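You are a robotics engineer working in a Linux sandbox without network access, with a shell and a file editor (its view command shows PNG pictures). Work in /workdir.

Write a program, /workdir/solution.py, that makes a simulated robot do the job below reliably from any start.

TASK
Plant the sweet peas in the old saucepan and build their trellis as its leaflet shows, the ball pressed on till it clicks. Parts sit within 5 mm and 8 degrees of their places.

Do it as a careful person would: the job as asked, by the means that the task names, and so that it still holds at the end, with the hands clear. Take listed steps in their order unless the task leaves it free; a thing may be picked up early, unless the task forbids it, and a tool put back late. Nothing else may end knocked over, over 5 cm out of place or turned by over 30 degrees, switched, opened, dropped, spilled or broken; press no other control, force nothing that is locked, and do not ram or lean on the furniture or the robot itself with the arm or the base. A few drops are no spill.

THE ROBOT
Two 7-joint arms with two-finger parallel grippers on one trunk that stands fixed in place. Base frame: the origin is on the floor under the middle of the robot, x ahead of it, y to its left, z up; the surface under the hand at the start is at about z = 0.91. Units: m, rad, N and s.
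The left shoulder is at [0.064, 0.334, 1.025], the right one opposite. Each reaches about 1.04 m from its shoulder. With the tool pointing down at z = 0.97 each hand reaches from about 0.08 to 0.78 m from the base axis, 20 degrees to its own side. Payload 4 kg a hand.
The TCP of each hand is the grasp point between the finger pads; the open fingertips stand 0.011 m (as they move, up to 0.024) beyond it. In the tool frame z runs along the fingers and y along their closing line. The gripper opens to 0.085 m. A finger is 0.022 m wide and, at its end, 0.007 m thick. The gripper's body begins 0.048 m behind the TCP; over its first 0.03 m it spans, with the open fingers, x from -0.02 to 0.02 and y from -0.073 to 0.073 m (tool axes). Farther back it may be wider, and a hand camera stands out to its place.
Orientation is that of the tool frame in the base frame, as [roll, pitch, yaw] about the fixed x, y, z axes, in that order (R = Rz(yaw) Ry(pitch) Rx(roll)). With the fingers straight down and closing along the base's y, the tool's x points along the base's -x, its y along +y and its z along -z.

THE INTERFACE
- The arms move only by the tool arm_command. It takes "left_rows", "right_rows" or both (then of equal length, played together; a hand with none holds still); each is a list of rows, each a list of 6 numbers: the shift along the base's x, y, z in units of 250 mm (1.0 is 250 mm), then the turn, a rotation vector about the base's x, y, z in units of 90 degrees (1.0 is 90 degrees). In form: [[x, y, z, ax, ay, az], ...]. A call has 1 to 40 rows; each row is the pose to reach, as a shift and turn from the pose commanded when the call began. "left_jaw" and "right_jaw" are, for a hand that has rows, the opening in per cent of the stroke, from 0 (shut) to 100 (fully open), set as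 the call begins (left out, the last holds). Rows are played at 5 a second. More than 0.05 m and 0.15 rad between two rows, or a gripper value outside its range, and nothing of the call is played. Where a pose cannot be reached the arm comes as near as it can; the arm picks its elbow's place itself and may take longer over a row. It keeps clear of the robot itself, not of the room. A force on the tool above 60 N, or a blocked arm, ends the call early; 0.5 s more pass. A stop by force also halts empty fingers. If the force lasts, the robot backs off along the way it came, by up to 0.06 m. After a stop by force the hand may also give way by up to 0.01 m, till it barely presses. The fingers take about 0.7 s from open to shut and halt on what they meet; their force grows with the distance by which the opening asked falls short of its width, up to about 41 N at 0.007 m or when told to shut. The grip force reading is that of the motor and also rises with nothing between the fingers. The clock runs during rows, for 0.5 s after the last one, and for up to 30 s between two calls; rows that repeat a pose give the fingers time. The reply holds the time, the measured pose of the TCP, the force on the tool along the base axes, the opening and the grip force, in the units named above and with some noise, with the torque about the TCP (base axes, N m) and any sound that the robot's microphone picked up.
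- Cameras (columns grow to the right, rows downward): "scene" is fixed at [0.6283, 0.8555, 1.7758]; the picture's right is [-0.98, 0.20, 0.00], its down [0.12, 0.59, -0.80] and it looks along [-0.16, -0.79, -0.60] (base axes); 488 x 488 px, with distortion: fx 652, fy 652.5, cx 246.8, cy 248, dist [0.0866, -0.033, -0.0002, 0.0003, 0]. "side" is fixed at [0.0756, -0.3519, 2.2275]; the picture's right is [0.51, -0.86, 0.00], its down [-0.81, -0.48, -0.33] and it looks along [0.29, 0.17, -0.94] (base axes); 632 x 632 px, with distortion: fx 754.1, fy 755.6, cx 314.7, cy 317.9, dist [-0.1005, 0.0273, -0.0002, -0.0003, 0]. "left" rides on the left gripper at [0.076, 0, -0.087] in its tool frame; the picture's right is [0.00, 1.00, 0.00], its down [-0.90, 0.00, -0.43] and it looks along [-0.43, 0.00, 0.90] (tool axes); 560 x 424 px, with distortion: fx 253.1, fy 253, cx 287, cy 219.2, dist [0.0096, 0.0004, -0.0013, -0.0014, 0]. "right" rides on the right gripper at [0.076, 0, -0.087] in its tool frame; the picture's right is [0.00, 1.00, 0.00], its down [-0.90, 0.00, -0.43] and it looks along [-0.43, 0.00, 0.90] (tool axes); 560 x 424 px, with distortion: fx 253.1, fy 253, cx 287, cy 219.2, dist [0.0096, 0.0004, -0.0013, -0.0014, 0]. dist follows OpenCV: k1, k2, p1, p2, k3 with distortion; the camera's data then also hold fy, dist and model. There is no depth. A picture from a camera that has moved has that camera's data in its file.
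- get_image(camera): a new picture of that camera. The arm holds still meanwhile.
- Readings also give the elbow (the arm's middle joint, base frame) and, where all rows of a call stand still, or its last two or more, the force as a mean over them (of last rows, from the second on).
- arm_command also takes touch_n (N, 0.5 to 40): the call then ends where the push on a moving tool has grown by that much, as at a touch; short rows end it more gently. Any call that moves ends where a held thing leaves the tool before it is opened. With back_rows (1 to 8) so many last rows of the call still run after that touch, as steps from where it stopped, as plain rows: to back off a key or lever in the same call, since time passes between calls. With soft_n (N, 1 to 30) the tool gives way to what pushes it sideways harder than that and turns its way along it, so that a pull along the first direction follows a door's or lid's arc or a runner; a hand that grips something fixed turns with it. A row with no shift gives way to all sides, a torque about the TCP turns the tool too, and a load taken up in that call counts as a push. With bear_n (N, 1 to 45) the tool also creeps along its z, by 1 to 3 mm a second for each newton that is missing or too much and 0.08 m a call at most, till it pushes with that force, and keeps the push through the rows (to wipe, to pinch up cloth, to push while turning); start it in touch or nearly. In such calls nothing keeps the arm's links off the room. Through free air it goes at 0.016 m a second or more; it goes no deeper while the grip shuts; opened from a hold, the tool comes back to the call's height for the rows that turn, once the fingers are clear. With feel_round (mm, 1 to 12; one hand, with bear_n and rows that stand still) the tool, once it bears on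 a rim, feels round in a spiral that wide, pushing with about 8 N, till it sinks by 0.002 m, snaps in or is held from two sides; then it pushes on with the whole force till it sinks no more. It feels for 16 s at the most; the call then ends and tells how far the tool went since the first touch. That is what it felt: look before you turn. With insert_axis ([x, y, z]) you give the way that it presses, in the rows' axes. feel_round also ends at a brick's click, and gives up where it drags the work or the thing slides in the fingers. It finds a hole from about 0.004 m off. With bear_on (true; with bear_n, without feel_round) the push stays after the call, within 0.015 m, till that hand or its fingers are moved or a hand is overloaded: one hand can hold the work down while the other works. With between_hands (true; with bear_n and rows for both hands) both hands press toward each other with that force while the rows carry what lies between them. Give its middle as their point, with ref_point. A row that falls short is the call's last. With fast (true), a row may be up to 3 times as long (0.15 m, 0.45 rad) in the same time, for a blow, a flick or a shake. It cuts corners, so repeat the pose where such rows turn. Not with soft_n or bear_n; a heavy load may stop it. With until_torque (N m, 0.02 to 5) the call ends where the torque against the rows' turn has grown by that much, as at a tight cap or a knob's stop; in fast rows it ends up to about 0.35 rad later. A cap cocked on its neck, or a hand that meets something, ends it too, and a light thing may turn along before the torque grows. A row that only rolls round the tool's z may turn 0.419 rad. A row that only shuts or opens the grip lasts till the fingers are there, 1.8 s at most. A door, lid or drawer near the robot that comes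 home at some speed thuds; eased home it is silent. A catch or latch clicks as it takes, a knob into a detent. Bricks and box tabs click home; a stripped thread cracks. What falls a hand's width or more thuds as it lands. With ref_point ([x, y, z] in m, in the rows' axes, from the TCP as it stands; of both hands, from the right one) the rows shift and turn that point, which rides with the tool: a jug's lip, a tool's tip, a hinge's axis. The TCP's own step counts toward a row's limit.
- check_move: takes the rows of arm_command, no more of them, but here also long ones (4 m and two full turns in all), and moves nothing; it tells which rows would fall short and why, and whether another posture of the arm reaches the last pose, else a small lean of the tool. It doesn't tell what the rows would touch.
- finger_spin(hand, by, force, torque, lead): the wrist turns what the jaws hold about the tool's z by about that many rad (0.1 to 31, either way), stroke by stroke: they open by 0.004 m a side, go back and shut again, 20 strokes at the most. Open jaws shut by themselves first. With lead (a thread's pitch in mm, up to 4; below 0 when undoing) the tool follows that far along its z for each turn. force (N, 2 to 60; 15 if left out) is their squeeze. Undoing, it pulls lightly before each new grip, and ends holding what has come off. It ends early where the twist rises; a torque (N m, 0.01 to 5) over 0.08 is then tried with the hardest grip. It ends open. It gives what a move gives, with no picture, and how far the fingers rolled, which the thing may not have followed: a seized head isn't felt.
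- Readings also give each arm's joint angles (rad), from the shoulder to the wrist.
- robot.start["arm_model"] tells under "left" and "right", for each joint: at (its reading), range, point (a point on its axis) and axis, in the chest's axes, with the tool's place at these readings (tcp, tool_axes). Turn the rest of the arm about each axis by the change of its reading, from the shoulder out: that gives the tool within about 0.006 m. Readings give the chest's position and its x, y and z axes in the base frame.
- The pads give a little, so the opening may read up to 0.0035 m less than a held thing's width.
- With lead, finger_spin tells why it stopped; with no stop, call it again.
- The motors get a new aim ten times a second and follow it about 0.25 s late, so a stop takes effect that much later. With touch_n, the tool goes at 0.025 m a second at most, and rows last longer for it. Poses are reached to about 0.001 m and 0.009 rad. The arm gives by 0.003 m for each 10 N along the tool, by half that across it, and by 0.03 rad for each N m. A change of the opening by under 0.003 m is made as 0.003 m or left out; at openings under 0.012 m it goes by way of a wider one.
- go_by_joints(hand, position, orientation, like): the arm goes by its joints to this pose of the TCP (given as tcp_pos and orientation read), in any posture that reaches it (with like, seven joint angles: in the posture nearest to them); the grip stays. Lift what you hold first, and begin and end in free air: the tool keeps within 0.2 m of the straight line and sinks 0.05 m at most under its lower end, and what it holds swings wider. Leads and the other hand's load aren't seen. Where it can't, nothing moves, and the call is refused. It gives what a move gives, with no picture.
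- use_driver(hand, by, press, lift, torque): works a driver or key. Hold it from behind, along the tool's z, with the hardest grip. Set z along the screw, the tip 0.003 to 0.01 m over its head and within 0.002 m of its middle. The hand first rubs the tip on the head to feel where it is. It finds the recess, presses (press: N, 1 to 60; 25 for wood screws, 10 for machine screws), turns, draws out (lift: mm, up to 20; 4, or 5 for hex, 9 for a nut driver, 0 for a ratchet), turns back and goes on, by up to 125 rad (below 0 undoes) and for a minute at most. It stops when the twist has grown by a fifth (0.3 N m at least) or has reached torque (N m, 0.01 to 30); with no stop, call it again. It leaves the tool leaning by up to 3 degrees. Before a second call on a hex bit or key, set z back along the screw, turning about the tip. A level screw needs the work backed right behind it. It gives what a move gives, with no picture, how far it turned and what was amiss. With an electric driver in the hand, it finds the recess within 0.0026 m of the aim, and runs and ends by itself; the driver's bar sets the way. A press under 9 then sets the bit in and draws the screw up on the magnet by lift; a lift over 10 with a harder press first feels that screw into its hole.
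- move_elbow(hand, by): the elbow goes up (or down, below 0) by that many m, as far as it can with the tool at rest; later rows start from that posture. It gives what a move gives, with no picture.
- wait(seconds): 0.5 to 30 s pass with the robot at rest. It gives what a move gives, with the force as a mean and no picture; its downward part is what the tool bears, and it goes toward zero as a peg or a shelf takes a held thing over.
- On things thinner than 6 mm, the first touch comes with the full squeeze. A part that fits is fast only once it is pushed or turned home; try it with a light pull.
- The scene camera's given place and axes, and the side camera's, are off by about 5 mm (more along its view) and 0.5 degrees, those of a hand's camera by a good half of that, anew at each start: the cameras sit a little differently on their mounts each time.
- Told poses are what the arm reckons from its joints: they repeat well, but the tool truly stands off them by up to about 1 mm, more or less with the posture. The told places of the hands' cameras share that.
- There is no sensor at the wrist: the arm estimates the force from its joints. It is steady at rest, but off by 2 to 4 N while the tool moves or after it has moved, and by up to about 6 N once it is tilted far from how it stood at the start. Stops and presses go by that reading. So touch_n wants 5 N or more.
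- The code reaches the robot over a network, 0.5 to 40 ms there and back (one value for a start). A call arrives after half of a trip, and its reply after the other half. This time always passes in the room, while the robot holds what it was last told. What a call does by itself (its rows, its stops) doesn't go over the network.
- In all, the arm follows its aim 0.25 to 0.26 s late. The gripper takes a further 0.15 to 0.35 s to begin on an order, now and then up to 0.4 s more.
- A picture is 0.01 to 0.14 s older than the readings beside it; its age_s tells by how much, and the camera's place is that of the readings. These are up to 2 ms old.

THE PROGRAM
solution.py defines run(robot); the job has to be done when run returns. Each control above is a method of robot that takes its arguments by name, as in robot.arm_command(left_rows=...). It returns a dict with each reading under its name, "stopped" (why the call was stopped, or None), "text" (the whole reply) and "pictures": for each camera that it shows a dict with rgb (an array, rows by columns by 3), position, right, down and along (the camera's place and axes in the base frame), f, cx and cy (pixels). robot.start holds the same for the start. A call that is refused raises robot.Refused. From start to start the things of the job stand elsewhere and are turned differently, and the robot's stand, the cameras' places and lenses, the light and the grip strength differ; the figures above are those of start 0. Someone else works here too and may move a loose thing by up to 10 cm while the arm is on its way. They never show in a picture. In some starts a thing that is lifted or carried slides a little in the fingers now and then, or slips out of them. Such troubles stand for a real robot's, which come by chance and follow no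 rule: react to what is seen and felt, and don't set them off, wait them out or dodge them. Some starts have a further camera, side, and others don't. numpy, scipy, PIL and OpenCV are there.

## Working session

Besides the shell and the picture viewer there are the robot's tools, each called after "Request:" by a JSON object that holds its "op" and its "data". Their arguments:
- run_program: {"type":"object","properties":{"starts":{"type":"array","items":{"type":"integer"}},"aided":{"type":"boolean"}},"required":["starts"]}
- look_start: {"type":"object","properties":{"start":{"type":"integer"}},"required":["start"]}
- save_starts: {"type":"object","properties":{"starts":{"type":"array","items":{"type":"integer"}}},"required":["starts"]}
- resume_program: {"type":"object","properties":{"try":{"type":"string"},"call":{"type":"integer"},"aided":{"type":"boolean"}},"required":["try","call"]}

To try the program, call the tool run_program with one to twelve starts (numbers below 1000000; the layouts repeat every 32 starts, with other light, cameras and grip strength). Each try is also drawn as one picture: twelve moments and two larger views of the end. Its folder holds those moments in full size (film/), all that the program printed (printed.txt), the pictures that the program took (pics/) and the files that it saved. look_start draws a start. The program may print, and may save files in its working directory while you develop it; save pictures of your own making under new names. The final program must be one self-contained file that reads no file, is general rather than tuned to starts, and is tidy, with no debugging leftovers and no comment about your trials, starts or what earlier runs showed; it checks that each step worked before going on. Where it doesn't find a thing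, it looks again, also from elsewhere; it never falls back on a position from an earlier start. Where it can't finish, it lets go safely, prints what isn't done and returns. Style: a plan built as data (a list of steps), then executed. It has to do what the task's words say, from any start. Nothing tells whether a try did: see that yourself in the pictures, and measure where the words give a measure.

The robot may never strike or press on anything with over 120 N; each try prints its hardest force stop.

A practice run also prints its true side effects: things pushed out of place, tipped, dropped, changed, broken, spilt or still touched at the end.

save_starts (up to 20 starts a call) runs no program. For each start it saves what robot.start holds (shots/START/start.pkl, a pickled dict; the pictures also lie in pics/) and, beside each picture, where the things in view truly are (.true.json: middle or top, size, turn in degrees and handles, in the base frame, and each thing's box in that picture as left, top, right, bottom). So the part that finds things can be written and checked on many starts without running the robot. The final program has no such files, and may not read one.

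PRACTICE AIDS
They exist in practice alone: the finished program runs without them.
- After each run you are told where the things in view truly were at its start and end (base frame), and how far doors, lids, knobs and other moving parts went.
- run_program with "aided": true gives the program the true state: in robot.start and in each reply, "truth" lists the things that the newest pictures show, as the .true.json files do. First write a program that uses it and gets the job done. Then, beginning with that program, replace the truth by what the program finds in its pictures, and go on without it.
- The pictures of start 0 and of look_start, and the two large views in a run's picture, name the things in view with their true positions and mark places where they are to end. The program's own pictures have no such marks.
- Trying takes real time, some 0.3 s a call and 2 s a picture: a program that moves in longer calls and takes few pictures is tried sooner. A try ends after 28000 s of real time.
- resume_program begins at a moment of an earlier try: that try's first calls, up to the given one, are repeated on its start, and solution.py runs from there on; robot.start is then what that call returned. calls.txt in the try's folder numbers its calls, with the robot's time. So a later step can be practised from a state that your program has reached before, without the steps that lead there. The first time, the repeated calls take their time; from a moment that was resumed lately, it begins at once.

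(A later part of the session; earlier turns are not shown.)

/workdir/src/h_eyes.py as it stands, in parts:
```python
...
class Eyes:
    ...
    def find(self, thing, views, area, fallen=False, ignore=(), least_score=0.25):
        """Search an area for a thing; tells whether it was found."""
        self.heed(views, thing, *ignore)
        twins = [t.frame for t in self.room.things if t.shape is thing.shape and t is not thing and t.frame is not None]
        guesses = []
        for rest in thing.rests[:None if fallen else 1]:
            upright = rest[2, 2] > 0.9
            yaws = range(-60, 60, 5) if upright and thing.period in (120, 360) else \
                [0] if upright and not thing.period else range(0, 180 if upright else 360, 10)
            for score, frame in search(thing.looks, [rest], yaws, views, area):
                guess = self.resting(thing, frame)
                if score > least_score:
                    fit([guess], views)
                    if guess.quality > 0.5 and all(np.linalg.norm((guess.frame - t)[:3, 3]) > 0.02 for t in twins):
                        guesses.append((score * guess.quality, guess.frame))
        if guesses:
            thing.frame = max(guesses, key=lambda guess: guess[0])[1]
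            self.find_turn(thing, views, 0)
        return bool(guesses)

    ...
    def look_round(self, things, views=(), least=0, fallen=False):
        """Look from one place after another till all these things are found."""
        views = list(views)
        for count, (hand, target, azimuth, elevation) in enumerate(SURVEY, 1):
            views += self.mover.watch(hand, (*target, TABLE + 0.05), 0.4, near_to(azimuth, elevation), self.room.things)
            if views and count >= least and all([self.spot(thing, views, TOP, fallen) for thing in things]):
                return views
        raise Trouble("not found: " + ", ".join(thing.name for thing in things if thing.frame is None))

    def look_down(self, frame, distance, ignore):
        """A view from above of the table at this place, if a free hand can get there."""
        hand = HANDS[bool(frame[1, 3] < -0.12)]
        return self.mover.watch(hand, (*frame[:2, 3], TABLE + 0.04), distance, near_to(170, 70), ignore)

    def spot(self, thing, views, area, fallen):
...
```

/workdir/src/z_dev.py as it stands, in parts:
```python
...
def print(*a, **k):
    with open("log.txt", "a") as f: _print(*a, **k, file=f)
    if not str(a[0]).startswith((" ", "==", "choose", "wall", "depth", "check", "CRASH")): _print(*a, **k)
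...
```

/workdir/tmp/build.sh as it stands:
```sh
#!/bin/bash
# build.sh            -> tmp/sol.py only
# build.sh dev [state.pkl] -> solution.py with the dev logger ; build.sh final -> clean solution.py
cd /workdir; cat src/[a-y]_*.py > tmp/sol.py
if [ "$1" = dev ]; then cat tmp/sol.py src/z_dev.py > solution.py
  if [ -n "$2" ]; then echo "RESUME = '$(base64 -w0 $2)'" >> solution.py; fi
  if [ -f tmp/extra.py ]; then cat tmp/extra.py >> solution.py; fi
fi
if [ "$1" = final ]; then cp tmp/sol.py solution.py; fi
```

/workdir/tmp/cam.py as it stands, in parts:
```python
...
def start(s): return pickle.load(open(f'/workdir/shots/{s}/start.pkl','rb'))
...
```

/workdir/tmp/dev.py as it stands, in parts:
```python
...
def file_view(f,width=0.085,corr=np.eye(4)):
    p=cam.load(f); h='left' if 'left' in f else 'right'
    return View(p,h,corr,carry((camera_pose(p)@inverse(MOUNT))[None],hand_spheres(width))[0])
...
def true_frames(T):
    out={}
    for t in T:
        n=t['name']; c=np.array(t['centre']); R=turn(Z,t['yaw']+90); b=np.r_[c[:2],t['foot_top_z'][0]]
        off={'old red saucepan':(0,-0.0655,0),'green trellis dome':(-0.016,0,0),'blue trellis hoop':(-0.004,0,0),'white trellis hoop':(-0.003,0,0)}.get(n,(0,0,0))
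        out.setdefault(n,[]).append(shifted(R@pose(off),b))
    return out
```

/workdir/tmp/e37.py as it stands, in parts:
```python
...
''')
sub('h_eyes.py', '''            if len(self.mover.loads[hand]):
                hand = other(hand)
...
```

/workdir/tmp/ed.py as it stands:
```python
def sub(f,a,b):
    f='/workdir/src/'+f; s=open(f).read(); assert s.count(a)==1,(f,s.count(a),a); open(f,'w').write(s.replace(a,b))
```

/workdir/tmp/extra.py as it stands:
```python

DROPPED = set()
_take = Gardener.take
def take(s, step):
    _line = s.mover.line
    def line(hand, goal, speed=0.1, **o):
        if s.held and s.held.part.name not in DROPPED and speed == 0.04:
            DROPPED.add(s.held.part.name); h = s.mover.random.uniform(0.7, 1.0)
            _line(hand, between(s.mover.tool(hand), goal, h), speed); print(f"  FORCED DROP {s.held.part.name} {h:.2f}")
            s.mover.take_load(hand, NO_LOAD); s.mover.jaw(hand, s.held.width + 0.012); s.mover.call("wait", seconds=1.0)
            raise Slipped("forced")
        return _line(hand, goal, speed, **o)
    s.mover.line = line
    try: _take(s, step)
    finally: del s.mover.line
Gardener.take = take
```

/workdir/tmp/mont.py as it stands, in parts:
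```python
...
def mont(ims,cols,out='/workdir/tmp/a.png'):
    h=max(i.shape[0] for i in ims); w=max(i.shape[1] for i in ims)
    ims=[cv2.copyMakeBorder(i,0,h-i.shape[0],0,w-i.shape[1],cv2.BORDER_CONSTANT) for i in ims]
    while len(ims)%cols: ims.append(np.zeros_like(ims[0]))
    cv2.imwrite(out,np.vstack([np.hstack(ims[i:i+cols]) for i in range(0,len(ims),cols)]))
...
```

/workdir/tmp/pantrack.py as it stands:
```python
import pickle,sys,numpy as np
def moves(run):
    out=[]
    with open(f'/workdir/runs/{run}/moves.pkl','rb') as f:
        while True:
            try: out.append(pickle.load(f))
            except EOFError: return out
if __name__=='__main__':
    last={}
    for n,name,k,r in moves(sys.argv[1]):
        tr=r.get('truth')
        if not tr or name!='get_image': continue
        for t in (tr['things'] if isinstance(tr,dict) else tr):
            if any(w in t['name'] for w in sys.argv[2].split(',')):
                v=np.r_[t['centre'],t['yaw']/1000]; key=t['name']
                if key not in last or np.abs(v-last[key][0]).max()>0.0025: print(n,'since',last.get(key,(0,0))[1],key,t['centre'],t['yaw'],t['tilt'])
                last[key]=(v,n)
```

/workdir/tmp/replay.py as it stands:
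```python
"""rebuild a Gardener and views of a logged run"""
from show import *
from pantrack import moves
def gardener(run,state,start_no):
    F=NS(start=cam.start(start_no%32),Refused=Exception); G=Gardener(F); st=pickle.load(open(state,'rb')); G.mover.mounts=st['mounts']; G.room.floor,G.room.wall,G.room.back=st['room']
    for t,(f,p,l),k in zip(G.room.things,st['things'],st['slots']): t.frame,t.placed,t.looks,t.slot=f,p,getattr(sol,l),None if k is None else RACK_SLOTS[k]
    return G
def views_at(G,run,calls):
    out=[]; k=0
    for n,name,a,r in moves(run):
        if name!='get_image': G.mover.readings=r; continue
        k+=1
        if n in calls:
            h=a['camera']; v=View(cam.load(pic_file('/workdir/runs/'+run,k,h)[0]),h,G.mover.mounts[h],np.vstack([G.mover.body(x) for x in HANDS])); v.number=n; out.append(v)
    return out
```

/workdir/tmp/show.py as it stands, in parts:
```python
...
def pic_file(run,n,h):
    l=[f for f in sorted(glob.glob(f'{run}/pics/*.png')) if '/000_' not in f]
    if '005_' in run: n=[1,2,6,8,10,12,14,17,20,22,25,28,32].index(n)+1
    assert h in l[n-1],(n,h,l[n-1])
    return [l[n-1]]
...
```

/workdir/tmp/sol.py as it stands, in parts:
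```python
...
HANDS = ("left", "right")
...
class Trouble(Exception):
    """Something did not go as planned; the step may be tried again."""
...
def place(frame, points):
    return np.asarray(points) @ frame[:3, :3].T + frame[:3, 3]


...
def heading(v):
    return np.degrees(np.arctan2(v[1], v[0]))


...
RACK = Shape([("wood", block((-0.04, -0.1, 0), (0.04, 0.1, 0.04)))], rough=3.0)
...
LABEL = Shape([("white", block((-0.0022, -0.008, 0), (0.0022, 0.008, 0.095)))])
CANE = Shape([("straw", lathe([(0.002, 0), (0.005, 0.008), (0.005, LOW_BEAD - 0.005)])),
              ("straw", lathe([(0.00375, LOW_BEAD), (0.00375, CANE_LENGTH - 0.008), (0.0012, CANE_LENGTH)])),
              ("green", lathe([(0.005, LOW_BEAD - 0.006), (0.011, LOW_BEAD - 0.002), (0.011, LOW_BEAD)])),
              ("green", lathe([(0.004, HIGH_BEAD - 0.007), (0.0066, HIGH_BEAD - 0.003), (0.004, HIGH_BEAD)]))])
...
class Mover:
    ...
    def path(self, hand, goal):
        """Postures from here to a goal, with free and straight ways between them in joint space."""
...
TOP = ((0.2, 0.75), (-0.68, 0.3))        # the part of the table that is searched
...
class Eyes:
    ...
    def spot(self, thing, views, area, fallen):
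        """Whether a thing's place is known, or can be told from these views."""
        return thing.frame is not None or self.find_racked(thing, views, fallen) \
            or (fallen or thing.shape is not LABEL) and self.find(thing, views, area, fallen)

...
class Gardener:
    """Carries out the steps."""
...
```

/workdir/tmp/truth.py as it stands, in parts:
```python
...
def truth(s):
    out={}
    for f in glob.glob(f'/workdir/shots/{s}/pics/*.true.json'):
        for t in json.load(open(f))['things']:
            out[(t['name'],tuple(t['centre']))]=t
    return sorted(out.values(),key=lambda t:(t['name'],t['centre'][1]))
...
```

Request:
{"op": "run_program", "data": {"starts": [96,98,99,101,105,110], "aided": true}}

```text
start 96: the program ran to its end; ended at 1422 s after 980 calls; force stops 0; side effects: st finial on the floor; picture: runs/033_start96/film.png
truly, at the start (base frame, m): old red saucepan middle [0.496, -0.034, 0.962], turned -85.0 degrees; white trellis hoop middle [0.315, -0.342, 0.918], turned 177.0 degrees; sweet pea seedling middle [0.304, -0.021, 0.951], turned -93.0 degrees; blue trellis hoop middle [0.561, 0.131, 0.918], turned -73.0 degrees; sweet pea seedling middle [0.334, -0.111, 0.951], turned -55.0 degrees; beaded cane middle [0.477, -0.391, 1.06], turned -77.0 degrees; sweet pea label middle [0.487, -0.44, 0.962], turned -77.0 degrees; sweet pea seedling middle [0.33, -0.203, 0.951], turned -175.0 degrees; beaded cane middle [0.466, -0.342, 1.06], turned -77.0 degrees; beaded cane middle [0.455, -0.293, 1.06], turned -77.0 degrees; green trellis dome middle [0.34, 0.119, 0.948], turned -83.0 degrees; yellow ball finial middle [0.265, -0.224, 0.925], turned -154.0 degrees; cane rack middle [0.471, -0.366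, 0.93], turned -77.0 degrees; trellis leaflet middle [0.766, -0.06, 1.043], turned -90.0 degrees; small pink saucer middle [0.602, 0.33, 0.919], turned -90.0 degrees; bare succulent middle [0.722, 0.27, 0.945], turned -90.0 degrees
truly, at the end (base frame, m): old red saucepan middle [0.496, -0.034, 0.962], turned -85.0 degrees; white trellis hoop middle [0.504, -0.099, 1.156], turned -84.0 degrees; sweet pea seedling middle [0.462, -0.103, 0.991], turned -118.0 degrees; blue trellis hoop middle [0.503, -0.101, 1.083], turned -84.0 degrees; sweet pea seedling middle [0.519, -0.063, 0.991], turned -69.0 degrees; beaded cane middle [0.475, -0.158, 1.07], turned -41.0 degrees; sweet pea label middle [0.44, -0.14, 0.998], turned -84.0 degrees; sweet pea seedling middle [0.525, -0.132, 0.991], turned -170.0 degrees; beaded cane middle [0.464, -0.047, 1.07], turned -24.0 degrees; beaded cane middle [0.565, -0.093, 1.07], turned -37.0 degrees; green trellis dome middle [0.491, -0.087, 1.237], turned 36.0 degrees; yellow ball finial middle [0.563, -0.447, 0.014], turned 119.0 degrees; cane rack middle [0.47, -0.365, 0.93], turned -77.0 degrees; small pink saucer middle [0.602, 0.33, 0.919], turned -90.0 degrees; bare succulent middle [0.722, 0.27, 0.945], turned -90.0 degrees; pink teacup middle [0.726, 0.363, 0.936], turned -130.0 degrees
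The seedling 3 has slipped out of the fingers.
The seedling 1 has slipped out of the fingers.
The seedling 2 has slipped out of the fingers.
The label has slipped out of the fingers.
Step 'stand the label in its slot': the label has slid in the fingers.
Step 'stand the label in its slot': the label has slid in the fingers.
The cane 3 has slipped out of the fingers.
The cane 1 has slipped out of the fingers.
The cane 2 has slipped out of the fingers.
The blue hoop has slipped out of the fingers.
The white hoop has slipped out of the fingers.
The dome has slipped out of the fingers.
The ball has slipped out of the fingers.
Step 'press on the ball': not found: ball.
Step 'press on the ball': not found: ball.
Step 'press on the ball': not found: ball.
Step 'press on the ball': not found: ball.
Step 'press on the ball': not found: ball.
Step 'press on the ball': not found: ball.
Step 'press on the ball': not found: ball.
Step 'press on the ball': not found: ball.
Step 'press on the ball': not found: ball.
Step 'press on the ball': not found: ball.
Step 'press on the ball': not found: ball.
Step 'press on the ball': not found: ball.
Giving up: step 'press on the ball' keeps failing.
Not done: press on the ball.

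start 98: the program ran to its end; ended at 380 s after 255 calls; force stops 0; side effects: none; picture: runs/033_start98/film.png
truly, at the start (base frame, m): old red saucepan middle [0.468, -0.03, 0.962], turned -92.0 degrees; white trellis hoop middle [0.357, -0.374, 0.918], turned -70.0 degrees; sweet pea seedling middle [0.618, -0.161, 0.951], turned -65.0 degrees; blue trellis hoop middle [0.564, 0.101, 0.918], turned -106.0 degrees; sweet pea seedling middle [0.297, -0.079, 0.951], turned -115.0 degrees; beaded cane middle [0.537, -0.377, 1.06], turned -90.0 degrees; sweet pea label middle [0.537, -0.427, 0.962], turned -90.0 degrees; sweet pea seedling middle [0.3, -0.202, 0.951], turned -102.0 degrees; beaded cane middle [0.538, -0.327, 1.06], turned -90.0 degrees; beaded cane middle [0.538, -0.277, 1.06], turned -90.0 degrees; green trellis dome middle [0.356, 0.115, 0.948], turned -91.0 degrees; yellow ball finial middle [0.409, -0.24, 0.925], turned 96.0 degrees; cane rack middle [0.538, -0.352, 0.93], turned -90.0 degrees; small pink saucer middle [0.602, 0.33, 0.919], turned -90.0 degrees; trellis leaflet middle [0.766, -0.06, 1.043], turned -90.0 degrees
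truly, at the end (base frame, m): old red saucepan middle [0.468, -0.03, 0.962], turned -92.0 degrees; white trellis hoop middle [0.357, -0.374, 0.918], turned -70.0 degrees; sweet pea seedling middle [0.487, -0.061, 0.991], turned -54.0 degrees; blue trellis hoop middle [0.564, 0.101, 0.918], turned -106.0 degrees; sweet pea seedling middle [0.484, -0.132, 0.991], turned -137.0 degrees; beaded cane middle [0.537, -0.377, 1.06], turned -90.0 degrees; sweet pea label middle [0.449, -0.433, 0.918], turned 110.0 degrees; sweet pea seedling middle [0.424, -0.093, 0.991], turned -92.0 degrees; beaded cane middle [0.538, -0.327, 1.06], turned -90.0 degrees; beaded cane middle [0.538, -0.277, 1.06], turned -90.0 degrees; green trellis dome middle [0.356, 0.115, 0.948], turned -91.0 degrees; yellow ball finial middle [0.409, -0.24, 0.925], turned 96.0 degrees; cane rack middle [0.538, -0.352, 0.93], turned -90.0 degrees
The seedling 3 has slipped out of the fingers.
The seedling 1 has slipped out of the fingers.
The seedling 2 has slipped out of the fingers.
The label has slipped out of the fingers.
The label is not where it was; looking for it.
Step 'stand the label in its slot': the fingers met something on their way to the label.
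Step 'stand the label in its slot': no grip fits the label.
Step 'stand the label in its slot': no grip fits the label.
Step 'stand the label in its slot': no grip fits the label.
Step 'stand the label in its slot': no grip fits the label.
Step 'stand the label in its slot': no grip fits the label.
Step 'stand the label in its slot': no grip fits the label.
Step 'stand the label in its slot': no grip fits the label.
Step 'stand the label in its slot': no grip fits the label.
Step 'stand the label in its slot': no grip fits the label.
Step 'stand the label in its slot': no grip fits the label.
Giving up: step 'stand the label in its slot' keeps failing.
Not done: stand the label in its slot; stand cane 1 in its ferrule; stand cane 2 in its ferrule; stand cane 3 in its ferrule; slide on the blue hoop; slide on the white hoop; set the dome on the canes; press on the ball.

start 99: the program ran to its end; ended at 66 s after 38 calls; force stops 0; side effects: none; picture: runs/033_start99/film.png
truly, at the start (base frame, m): old red saucepan middle [0.502, -0.125, 0.962], turned -90.0 degrees; white trellis hoop middle [0.422, -0.47, 0.918], turned -4.0 degrees; sweet pea seedling middle [0.351, -0.118, 0.951], turned -86.0 degrees; blue trellis hoop middle [0.61, -0.015, 0.918], turned -85.0 degrees; sweet pea seedling middle [0.327, -0.217, 0.951], turned -157.0 degrees; beaded cane middle [0.592, -0.469, 1.06], turned -69.0 degrees; sweet pea label middle [0.61, -0.516, 0.962], turned -69.0 degrees; sweet pea seedling middle [0.36, -0.3, 0.951], turned -1.0 degrees; beaded cane middle [0.575, -0.423, 1.06], turned -69.0 degrees; beaded cane middle [0.557, -0.376, 1.06], turned -69.0 degrees; green trellis dome middle [0.447, 0.062, 0.948], turned -81.0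 degrees; yellow ball finial middle [0.471, -0.323, 0.925], turned -20.0 degrees; cane rack middle [0.583, -0.446, 0.93], turned -69.0 degrees
truly, at the end (base frame, m): old red saucepan middle [0.502, -0.125, 0.962], turned -90.0 degrees; white trellis hoop middle [0.422, -0.47, 0.918], turned -4.0 degrees; sweet pea seedling middle [0.351, -0.118, 0.951], turned -86.0 degrees; blue trellis hoop middle [0.61, -0.015, 0.918], turned -85.0 degrees; sweet pea seedling middle [0.327, -0.217, 0.951], turned -157.0 degrees; beaded cane middle [0.592, -0.469, 1.06], turned -69.0 degrees; sweet pea label middle [0.61, -0.516, 0.962], turned -69.0 degrees; sweet pea seedling middle [0.36, -0.3, 0.951], turned -1.0 degrees; beaded cane middle [0.575, -0.423, 1.06], turned -69.0 degrees; beaded cane middle [0.557, -0.376, 1.06], turned -69.0 degrees; green trellis dome middle [0.447, 0.062, 0.948], turned -81.0 degrees; yellow ball finial middle [0.471, -0.323, 0.925], turned -20.0 degrees; cane rack middle [0.583, -0.446, 0.93], turned -69.0 degrees
Giving up: not found: label.
Not done: plant seedling 1; plant seedling 2; plant seedling 3; stand the label in its slot; stand cane 1 in its ferrule; stand cane 2 in its ferrule; stand cane 3 in its ferrule; slide on the blue hoop; slide on the white hoop; set the dome on the canes; press on the ball.

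start 101: the program ran to its end; ended at 455 s after 286 calls; force stops 0; side effects: none; picture: runs/033_start101/film.png
truly, at the start (base frame, m): old red saucepan middle [0.452, -0.025, 0.962], turned -90.0 degrees; white trellis hoop middle [0.312, -0.413, 0.918], turned 140.0 degrees; sweet pea seedling middle [0.317, -0.019, 0.951], turned -56.0 degrees; blue trellis hoop middle [0.545, 0.13, 0.918], turned -92.0 degrees; sweet pea seedling middle [0.433, -0.223, 0.951], turned -115.0 degrees; beaded cane middle [0.544, -0.367, 1.06], turned -97.0 degrees; sweet pea label middle [0.538, -0.417, 0.962], turned -97.0 degrees; sweet pea seedling middle [0.279, -0.164, 0.951], turned 176.0 degrees; beaded cane middle [0.55, -0.318, 1.06], turned -97.0 degrees; beaded cane middle [0.556, -0.268, 1.06], turned -97.0 degrees; green trellis dome middle [0.338, 0.099, 0.948], turned -89.0 degrees; yellow ball finial middle [0.453, -0.29, 0.925], turned -161.0 degrees; cane rack middle [0.547, -0.343, 0.93], turned -97.0 degrees; trellis leaflet middle [0.766, -0.06, 1.043], turned -90.0 degrees
truly, at the end (base frame, m): old red saucepan middle [0.453, -0.025, 0.962], turned -90.0 degrees; white trellis hoop middle [0.312, -0.413, 0.918], turned 140.0 degrees; sweet pea seedling middle [0.347, -0.074, 0.928], turned -38.0 degrees; blue trellis hoop middle [0.545, 0.13, 0.918], turned -92.0 degrees; sweet pea seedling middle [0.472, -0.054, 0.991], turned -87.0 degrees; beaded cane middle [0.544, -0.367, 1.06], turned -97.0 degrees; sweet pea label middle [0.538, -0.417, 0.962], turned -97.0 degrees; sweet pea seedling middle [0.474, -0.126, 0.991], turned -177.0 degrees; beaded cane middle [0.55, -0.318, 1.06], turned -97.0 degrees; beaded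 cane middle [0.556, -0.268, 1.06], turned -97.0 degrees; green trellis dome middle [0.338, 0.099, 0.948], turned -89.0 degrees; yellow ball finial middle [0.453, -0.29, 0.925], turned -161.0 degrees; cane rack middle [0.547, -0.343, 0.93], turned -97.0 degrees
The seedling 3 has slipped out of the fingers.
The seedling 2 has slipped out of the fingers.
The seedling 1 has slipped out of the fingers.
Step 'plant seedling 3': the fingers met something on their way to the seedling 2.
Step 'plant seedling 3': the fingers met something on their way to the seedling 2.
Step 'plant seedling 3': the fingers met something on their way to the seedling 2.
Step 'plant seedling 3': the fingers met something on their way to the seedling 2.
Step 'plant seedling 3': the fingers met something on their way to the seedling 2.
Step 'plant seedling 3': the fingers met something on their way to the seedling 2.
Step 'plant seedling 3': the fingers met something on their way to the seedling 2.
Step 'plant seedling 3': the fingers met something on their way to the seedling 2.
Step 'plant seedling 3': the fingers met something on their way to the seedling 2.
Step 'plant seedling 3': the fingers met something on their way to the seedling 2.
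Step 'plant seedling 3': the fingers met something on their way to the seedling 2.
Step 'plant seedling 3': the fingers met something on their way to the seedling 2.
Giving up: step 'plant seedling 3' keeps failing.
Not done: plant seedling 3; stand the label in its slot; stand cane 1 in its ferrule; stand cane 2 in its ferrule; stand cane 3 in its ferrule; slide on the blue hoop; slide on the white hoop; set the dome on the canes; press on the ball.

start 105: the program ran to its end; ended at 310 s after 214 calls; force stops 0; side effects: none; picture: runs/033_start105/film.png
truly, at the start (base frame, m): old red saucepan middle [0.552, -0.028, 0.962], turned -93.0 degrees; white trellis hoop middle [0.4, -0.377, 0.918], turned 38.0 degrees; sweet pea seedling middle [0.342, -0.021, 0.951], turned -107.0 degrees; blue trellis hoop middle [0.603, 0.167, 0.918], turned -90.0 degrees; sweet pea seedling middle [0.373, -0.2, 0.951], turned 26.0 degrees; beaded cane middle [0.582, -0.371, 1.06], turned -82.0 degrees; sweet pea label middle [0.589, -0.42, 0.962], turned -82.0 degrees; sweet pea seedling middle [0.359, -0.115, 0.951], turned 103.0 degrees; beaded cane middle [0.575, -0.321, 1.06], turned -82.0 degrees; beaded cane middle [0.568, -0.272, 1.06], turned -82.0 degrees; green trellis dome middle [0.401, 0.137, 0.948], turned -86.0 degrees; yellow ball finial middle [0.441, -0.235, 0.925], turned 34.0 degrees; cane rack middle [0.578, -0.346, 0.93], turned -82.0 degrees
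truly, at the end (base frame, m): old red saucepan middle [0.552, -0.028, 0.962], turned -93.0 degrees; white trellis hoop middle [0.4, -0.377, 0.918], turned 38.0 degrees; sweet pea seedling middle [0.317, -0.069, 0.929], turned -110.0 degrees; blue trellis hoop middle [0.603, 0.167, 0.918], turned -90.0 degrees; sweet pea seedling middle [0.565, -0.128, 0.991], turned 20.0 degrees; beaded cane middle [0.582, -0.371, 1.06], turned -82.0 degrees; sweet pea label middle [0.589, -0.42, 0.962], turned -82.0 degrees; sweet pea seedling middle [0.569, -0.059, 0.991], turned 88.0 degrees; beaded cane middle [0.575, -0.321, 1.06], turned -82.0 degrees; beaded cane middle [0.568, -0.272, 1.06], turned -82.0 degrees; green trellis dome middle [0.401, 0.137, 0.948], turned -86.0 degrees; yellow ball finial middle [0.441, -0.235, 0.925], turned 34.0 degrees; cane rack middle [0.578, -0.346, 0.93], turned -82.0 degrees
The seedling 3 has slipped out of the fingers.
The seedling 2 has slipped out of the fingers.
The seedling 2 is not where it was; looking for it.
The seedling 1 has slipped out of the fingers.
The seedling 1 is not where it was; looking for it.
The seedling 1 is not where it was; looking for it.
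Step 'plant seedling 3': no grip fits the seedling 1.
Step 'plant seedling 3': no grip fits the seedling 1.
Step 'plant seedling 3': no grip fits the seedling 1.
Step 'plant seedling 3': no grip fits the seedling 1.
Step 'plant seedling 3': no grip fits the seedling 1.
Step 'plant seedling 3': no grip fits the seedling 1.
Step 'plant seedling 3': no grip fits the seedling 1.
Step 'plant seedling 3': no grip fits the seedling 1.
Step 'plant seedling 3': no grip fits the seedling 1.
Step 'plant seedling 3': no grip fits the seedling 1.
Step 'plant seedling 3': no grip fits the seedling 1.
Giving up: step 'plant seedling 3' keeps failing.
Not done: plant seedling 3; stand the label in its slot; stand cane 1 in its ferrule; stand cane 2 in its ferrule; stand cane 3 in its ferrule; slide on the blue hoop; slide on the white hoop; set the dome on the canes; press on the ball.

start 110: the program ran to its end; ended at 938 s after 678 calls; force stops 0; side effects: none; picture: runs/033_start110/film.png
truly, at the start (base frame, m): old red saucepan middle [0.452, -0.025, 0.962], turned -90.0 degrees; white trellis hoop middle [0.312, -0.383, 0.918], turned 114.0 degrees; sweet pea seedling middle [0.629, -0.166, 0.951], turned 164.0 degrees; blue trellis hoop middle [0.557, 0.108, 0.918], turned -106.0 degrees; sweet pea seedling middle [0.322, -0.08, 0.951], turned 98.0 degrees; beaded cane middle [0.477, -0.383, 1.06], turned -93.0 degrees; sweet pea label middle [0.474, -0.433, 0.962], turned -93.0 degrees; sweet pea seedling middle [0.296, -0.222, 0.951], turned 111.0 degrees; beaded cane middle [0.479, -0.333, 1.06], turned -93.0 degrees; beaded cane middle [0.481, -0.283, 1.06], turned -93.0 degrees; green trellis dome middle [0.387, 0.154, 0.948], turned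 -90.0 degrees; yellow ball finial middle [0.363, -0.245, 0.925], turned 38.0 degrees; cane rack middle [0.478, -0.358, 0.93], turned -93.0 degrees; trellis leaflet middle [0.766, -0.06, 1.043], turned -90.0 degrees; small pink saucer middle [0.602, 0.33, 0.919], turned -90.0 degrees; bare succulent middle [0.722, 0.27, 0.945], turned -90.0 degrees
truly, at the end (base frame, m): old red saucepan middle [0.452, -0.025, 0.962], turned -90.0 degrees; white trellis hoop middle [0.454, -0.09, 1.156], turned -90.0 degrees; sweet pea seedling middle [0.412, -0.09, 0.991], turned -178.0 degrees; blue trellis hoop middle [0.455, -0.088, 1.083], turned -90.0 degrees; sweet pea seedling middle [0.471, -0.054, 0.991], turned 87.0 degrees; beaded cane middle [0.42, -0.145, 1.07], turned -62.0 degrees; sweet pea label middle [0.388, -0.126, 0.997], turned -92.0 degrees; sweet pea seedling middle [0.473, -0.126, 0.991], turned 122.0 degrees; beaded cane middle [0.42, -0.035, 1.07], turned -43.0 degrees; beaded cane middle [0.516, -0.09, 1.07], turned -60.0 degrees; green trellis dome middle [0.444, -0.105, 1.237], turned 150.0 degrees; yellow ball finial middle [0.452, -0.091, 1.283], turned -144.0 degrees
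The seedling 1 has slipped out of the fingers.
The seedling 3 has slipped out of the fingers.
The seedling 2 has slipped out of the fingers.
The seedling 2 is not where it was; looking for it.
The seedling 3 is not where it was; looking for it.
The label has slipped out of the fingers.
The cane 2 has slipped out of the fingers.
The cane 1 has slipped out of the fingers.
The cane 3 has slipped out of the fingers.
The blue hoop has slipped out of the fingers.
The white hoop has slipped out of the fingers.
The dome has slipped out of the fingers.
The ball has slipped out of the fingers.
All steps are done.
```

```bash
cd /workdir; rm tmp/extra.py.bak 2>/dev/null; mv tmp/extra.py tmp/extra_drops.py; cat runs/033_start99/log.txt | cut -c1-200 | head; ls runs/033_start99 runs/033_start99/pics | grep -v json | tr '\n' ' '; cat tmp/mont.py; cd tmp; python - <<'E'
import glob,cv2,mont,numpy as np
fs=[f for f in sorted(glob.glob('/workdir/runs/033_start99/pics/*.png')) if '/000_' not in f]
mont.mont([cv2.rotate(cv2.imread(f),cv2.ROTATE_180) if 0 else cv2.imread(f) for f in fs],3)
E
```

```text
Giving up: not found: label.
Not done: plant seedling 1; plant seedling 2; plant seedling 3; stand the label in its slot; stand cane 1 in its ferrule; stand cane 2 in its ferrule; stand cane 3 in its ferrule; slide on the blue ho
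runs/033_start99: calls.txt film film.png log.txt moves.pkl pics printed.txt solution.py  runs/033_start99/pics: 000_left.png 000_right.png 000_scene.png 000_side.png 001_left.png 002_right.png 008_left.png 011_right.png 018_left.png 025_right.png 028_left.png 040_right.png 044_left.png 047_left.png import cv2,glob,numpy as np,sys
def g(im,gm=0.6): return (255*(im/255.)**gm).astype(np.uint8)
def mont(ims,cols,out='/workdir/tmp/a.png'):
    h=max(i.shape[0] for i in ims); w=max(i.shape[1] for i in ims)
    ims=[cv2.copyMakeBorder(i,0,h-i.shape[0],0,w-i.shape[1],cv2.BORDER_CONSTANT) for i in ims]
    while len(ims)%cols: ims.append(np.zeros_like(ims[0]))
    cv2.imwrite(out,np.vstack([np.hstack(ims[i:i+cols]) for i in range(0,len(ims),cols)]))
if __name__=='__main__':
    run=sys.argv[1]; cols=int(sys.argv[2]); sc=float(sys.argv[3])
    ims=[]
    for n in sys.argv[4:]:
        for f in sorted(glob.glob(f'/workdir/runs/{run}*/pics/{n}*.png')):
            im=g(cv2.imread(f))
            if 'left' in f or 'right' in f: im=cv2.rotate(im,cv2.ROTATE_180)
            im=cv2.resize(im,None,fx=sc,fy=sc,interpolation=cv2.INTER_CUBIC if sc>1 else cv2.INTER_AREA)
            cv2.putText(im,f.split('/')[-1][:-4],(5,18),0,0.6,(0,255,255),2)
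            ims.append(im)
    mont(ims,cols)
```

View /workdir/tmp/a.png

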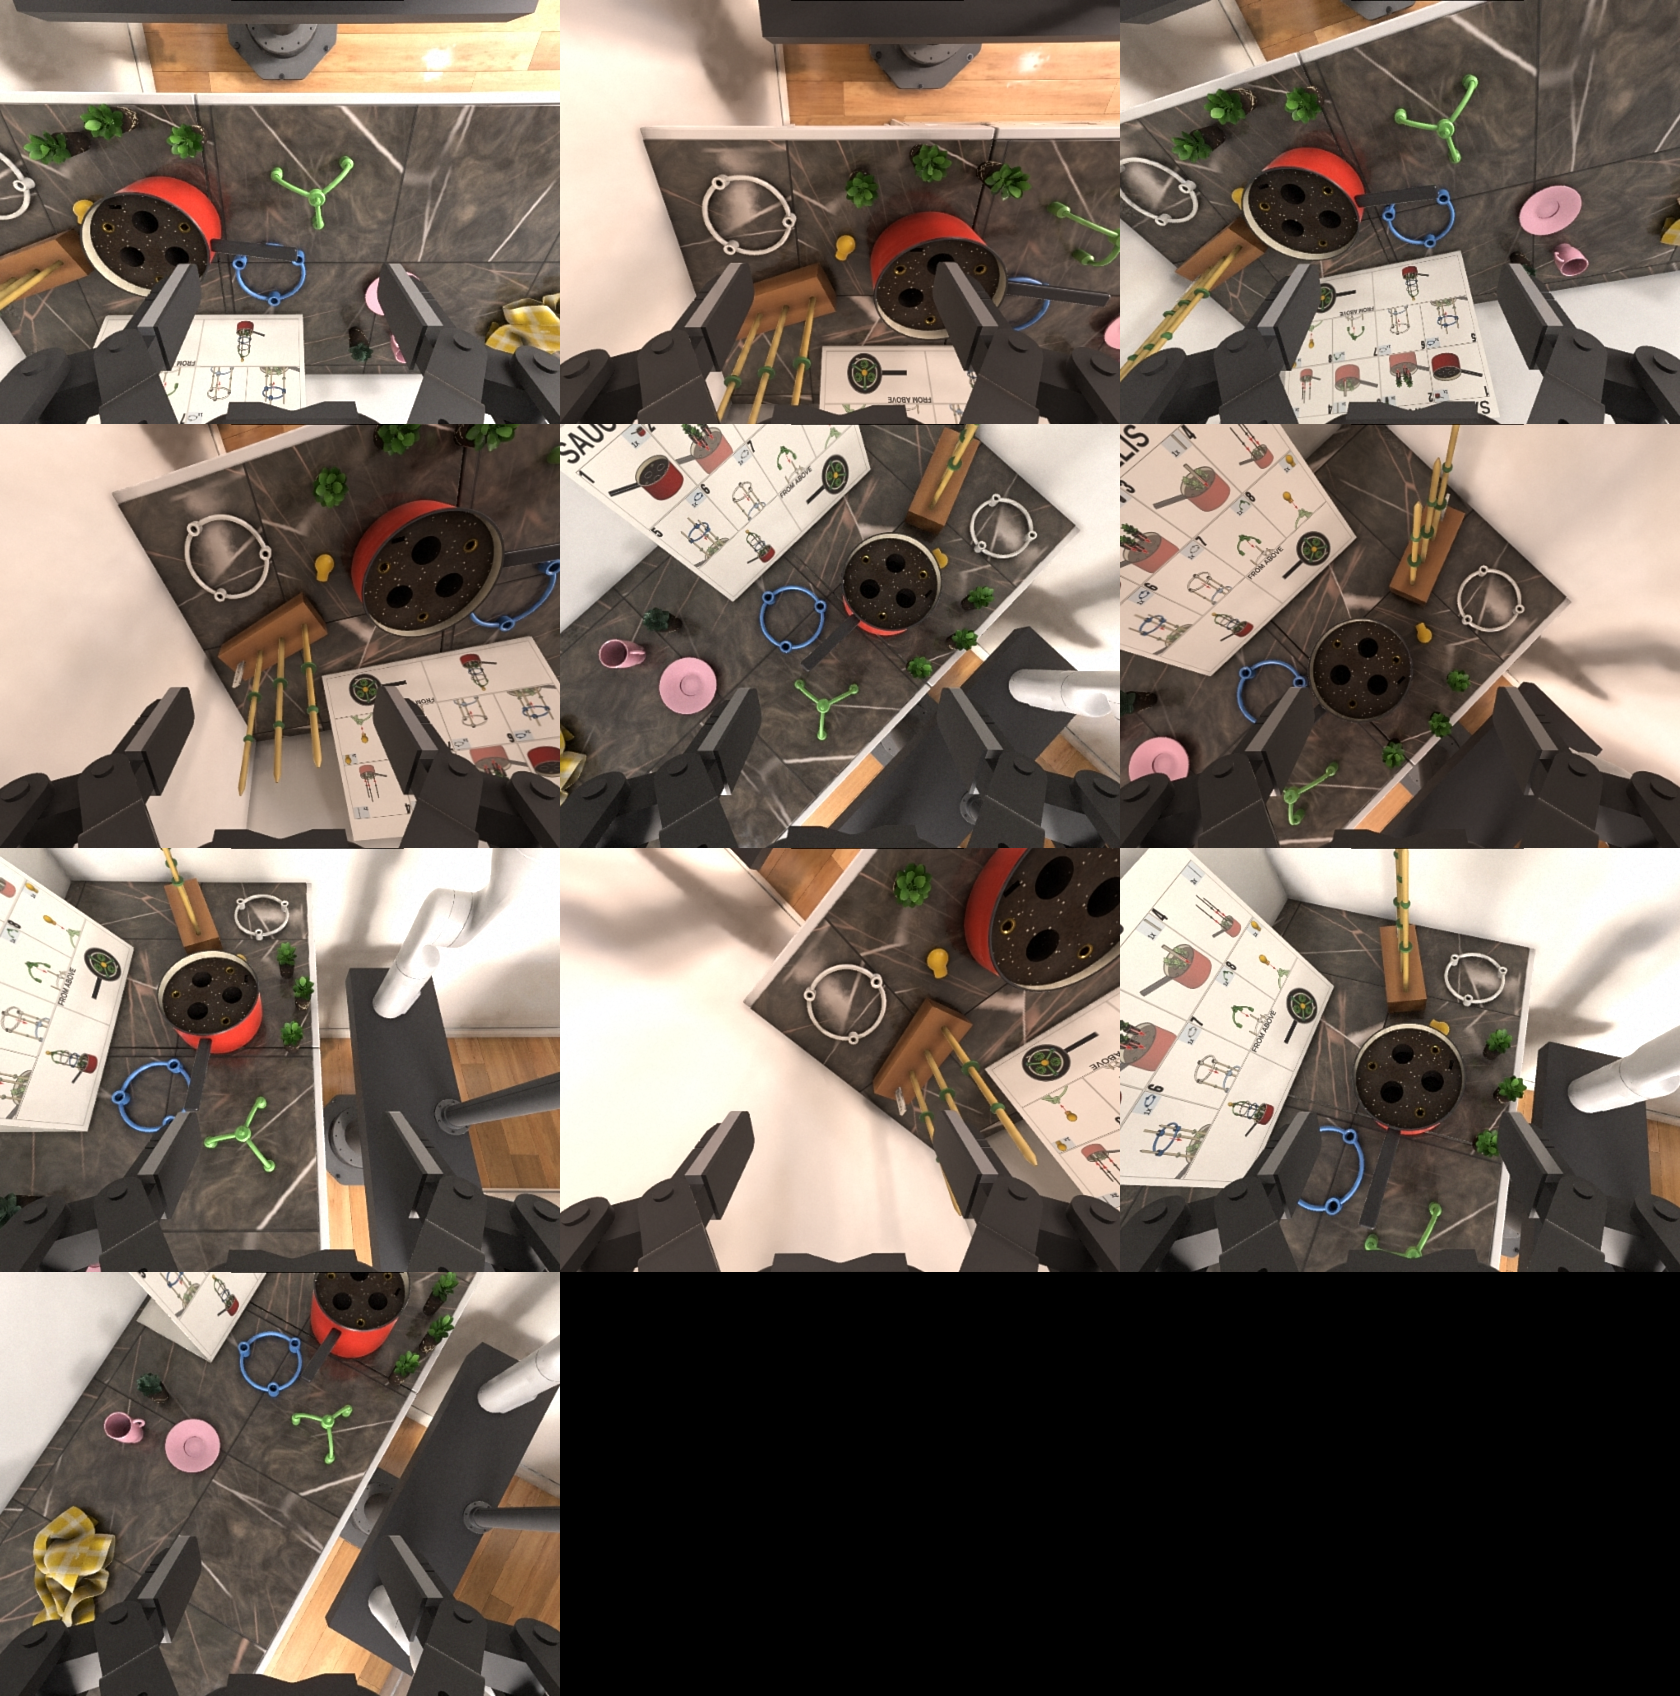

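```bash
cd /workdir/tmp; bash build.sh; cat > surv.py <<'E'
"""surv.py RUN : replay the survey's finding on its pictures"""
from replay import *
run=sys.argv[1]; no=int(run.split('start')[1])
G=Gardener(NS(start=cam.start(no%32),Refused=Exception))
M=moves(run); calls=[n for n,name,k,o in M if name=='get_image'][:int(sys.argv[2]) if len(sys.argv)>2 else 10]
V=views_at(G,run,calls[2:])
_f=sol.fit
def f(g,v,*a,**k):
    o=_f(g,v,*a,**k)
    if g[0].shape is LABEL: print('label',g[0].frame[:3,3],['%.0f/%d'%x for x in zip(g[0].match,g[0].count)],'%.2f'%g[0].quality)
    return o
sol.fit=f
for k in range(2,len(V)+1):
    print(k,[t.name for t in G.room.things if not G.eyes.spot(t,V[:k],TOP,False)])
for t in G.room.things[:6]: print(t.name,None if t.frame is None else (t.frame[:3,3],heading(t.frame[:3,0])))
E
python surv.py 033_start99
```

```text
label [ 0.6081 -0.5176  0.915 ] ['0/0', '27/28'] 0.89
2 []
3 []
4 []
5 []
6 []
7 []
8 []
saucepan (array([ 0.5021, -0.1907,  0.91  ]), np.float64(-0.01657229197753577))
rack (array([ 0.5819, -0.4399,  0.91  ]), np.float64(22.19549171890406))
cane 1 (array([ 0.5776, -0.425 ,  0.915 ]), np.float64(17.18564725607802))
cane 2 (array([ 0.5903, -0.4706,  0.915 ]), np.float64(22.81300355764169))
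cane 3 (array([ 0.5579, -0.3777,  0.915 ]), np.float64(22.361504992219242))
label (array([ 0.6081, -0.5176,  0.915 ]), np.float64(22.23096874914215))
```

```bash
cd /workdir/tmp; python - <<'E'
s=open('surv.py').read()
s=s.replace("V=views_at(G,run,calls[2:])","V=[file_view(pic_file('/workdir/runs/'+run,k+1,h)[0]) for k,h in enumerate(HANDS)]+views_at(G,run,calls[2:])").replace("range(2,len(V)+1)","range(4,len(V)+1)")
s=s.replace("if g[0].shape is LABEL: print('label',","if g[0].shape in (LABEL,RACK,CANE) and k_<6: print([n for n in ('LABEL','RACK','CANE') if getattr(sol,n) is g[0].shape],'%.1f'%heading(g[0].frame[:3,0]),").replace("    print(k,[","    k_=k; print(k,[")
open('surv.py','w').write(s)
E
python surv.py 033_start99 | cut -c1-170
```

```text
['RACK'] 21.6 [ 0.5712 -0.4098  0.91  ] ['57/81', '52/128', '65/81', '46/150'] 0.80
['RACK'] 21.3 [ 0.5862 -0.4485  0.91  ] ['53/78', '64/103', '80/92', '74/144'] 0.87
['RACK'] 21.5 [ 0.6041 -0.4912  0.91  ] ['42/79', '33/79', '62/109', '50/138'] 0.57
['RACK'] 21.2 [ 0.5595 -0.378   0.91  ] ['57/83', '49/124', '53/71', '40/136'] 0.75
['CANE'] 20.6 [ 0.561  -0.3796  0.915 ] ['40/73', '86/101', '79/123', '108/150'] 0.85
['CANE'] 23.1 [ 0.5803 -0.427   0.915 ] ['12/48', '99/117', '26/113', '129/151'] 0.85
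['CANE'] 23.1 [ 0.5978 -0.4746  0.915 ] ['5/19', '46/71', '47/108', '127/152'] 0.83
['CANE'] 23.2 [ 0.6194 -0.5152  0.915 ] ['0/0', '0/0', '36/88', '0/152'] 0.41
['CANE'] 24.6 [ 0.5785 -0.4267  0.915 ] ['2/17', '98/118', '16/31', '131/153'] 0.86
['CANE'] 20.3 [ 0.5978 -0.4746  0.915 ] ['5/13', '46/72', '36/58', '129/152'] 0.85
['CANE'] 19.4 [ 0.619  -0.5154  0.915 ] ['0/0', '0/0', '22/46', '0/154'] 0.48
['CANE'] 23.4 [ 0.5968 -0.4743  0.915 ] ['1/1', '45/72', '3/10', '131/152'] 0.86
['CANE'] 21.5 [ 0.6146 -0.5177  0.915 ] ['0/0', '0/0', '1/53', '0/154'] 0.02
['LABEL'] 21.3 [ 0.6102 -0.5198  0.915 ] ['0/0', '0/0', '0/0', '27/28'] 0.91
4 []
5 []
6 []
7 []
8 []
9 []
10 []
saucepan (array([ 0.5031, -0.1909,  0.91  ]), np.float64(-0.011841575295860966))
rack (array([ 0.5862, -0.4485,  0.91  ]), np.float64(21.31671559082083))
cane 1 (array([ 0.561 , -0.3796,  0.915 ]), np.float64(20.58080498987784))
cane 2 (array([ 0.5785, -0.4267,  0.915 ]), np.float64(24.64812198149626))
cane 3 (array([ 0.5968, -0.4743,  0.915 ]), np.float64(23.420072018342456))
label (array([ 0.6102, -0.5198,  0.915 ]), np.float64(21.345568982303796))
```

```bash
cd /workdir/tmp; cat > e38.py <<'E'
from ed import sub
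sub('h_eyes.py','guesses.append((score * guess.quality, guess.frame))','guesses.append((score * guess.share, guess.frame))')
sub('h_eyes.py','''                return views
        raise Trouble("not found: " + ", ".join(thing.name for thing in things if thing.frame is None))
''','''                return views
            missing = [thing for thing in things if thing.frame is None]
            if self.rack in things and any(thing.shape in (CANE, LABEL) for thing in missing):
                for thing in things:
                    if thing.shape in (RACK, CANE, LABEL):
                        thing.frame = thing.slot = None
        raise Trouble("not found: " + ", ".join(thing.name for thing in missing))
''')
E
python e38.py; bash build.sh; cat > surv2.py <<'E'
"""all runs: replay the first finding and compare with the survey's result"""
from replay import *
import os
for run in sorted(sum([glob.glob(f'/workdir/runs/{p}_*') for p in sys.argv[1:]],[])):
    run=os.path.basename(run); no=int(run.split('start')[1]); G=Gardener(NS(start=cam.start(no%32),Refused=Exception))
    M=moves(run); calls=[n for n,name,k,o in M if name=='get_image'][:4]
    V=[file_view(pic_file('/workdir/runs/'+run,k+1,h)[0]) for k,h in enumerate(HANDS)]+views_at(G,run,calls[2:])
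    miss=[t.name for t in G.room.things if not G.eyes.spot(t,V,TOP,False)]
    T=true_frames(truth(no%32)); ref=np.array([f[:2,3] for k,v in T.items() for f in v]+[t['centre'][:2] for t in truth(no%32) if 'ball' in t['name']])
    err={t.name:np.linalg.norm(ref-(place(t.frame,t.shape.middle) if t.name=='ball' else t.frame[:3,3])[:2],axis=1).min() for t in G.room.things if t.frame is not None}
    print(run,miss,{k:round(1000*v) for k,v in err.items() if v>0.007},flush=True)
E
export OMP_NUM_THREADS=1 OPENBLAS_NUM_THREADS=1; python surv2.py 024 033 > s1.txt 2>&1 & python surv2.py 030 023 > s2.txt 2>&1; wait; cat s1.txt s2.txt | cut -c1-150
```

```text
024_start32 ['blue hoop'] {}
024_start33 [] {}
024_start35 [] {}
024_start36 ['blue hoop'] {}
024_start37 [] {}
024_start38 [] {}
024_start39 ['ball'] {}
024_start42 [] {}
024_start44 [] {}
024_start45 [] {}
024_start46 [] {}
024_start47 ['ball'] {'rack': 24}
033_start101 ['ball'] {}
033_start105 [] {}
033_start110 [] {}
033_start96 [] {}
033_start98 [] {}
033_start99 [] {}
023_start0 [] {}
023_start1 [] {}
023_start11 [] {}
023_start12 [] {}
023_start13 [] {}
023_start14 [] {}
023_start15 [] {'rack': 22}
023_start2 [] {}
023_start3 ['ball'] {}
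023_start5 [] {'cane 1': 7, 'cane 2': 8, 'label': 10}
023_start8 [] {}
023_start9 [] {}
030_start34 ['blue hoop'] {}
030_start40 ['blue hoop'] {}
030_start41 [] {}
030_start43 [] {'ball': 7}
030_start64 [] {}
030_start65 [] {}
030_start67 ['ball'] {}
030_start68 ['blue hoop'] {'label': 8}
030_start69 [] {}
030_start70 ['blue hoop'] {}
030_start71 ['blue hoop', 'ball'] {}
030_start74 [] {}
```

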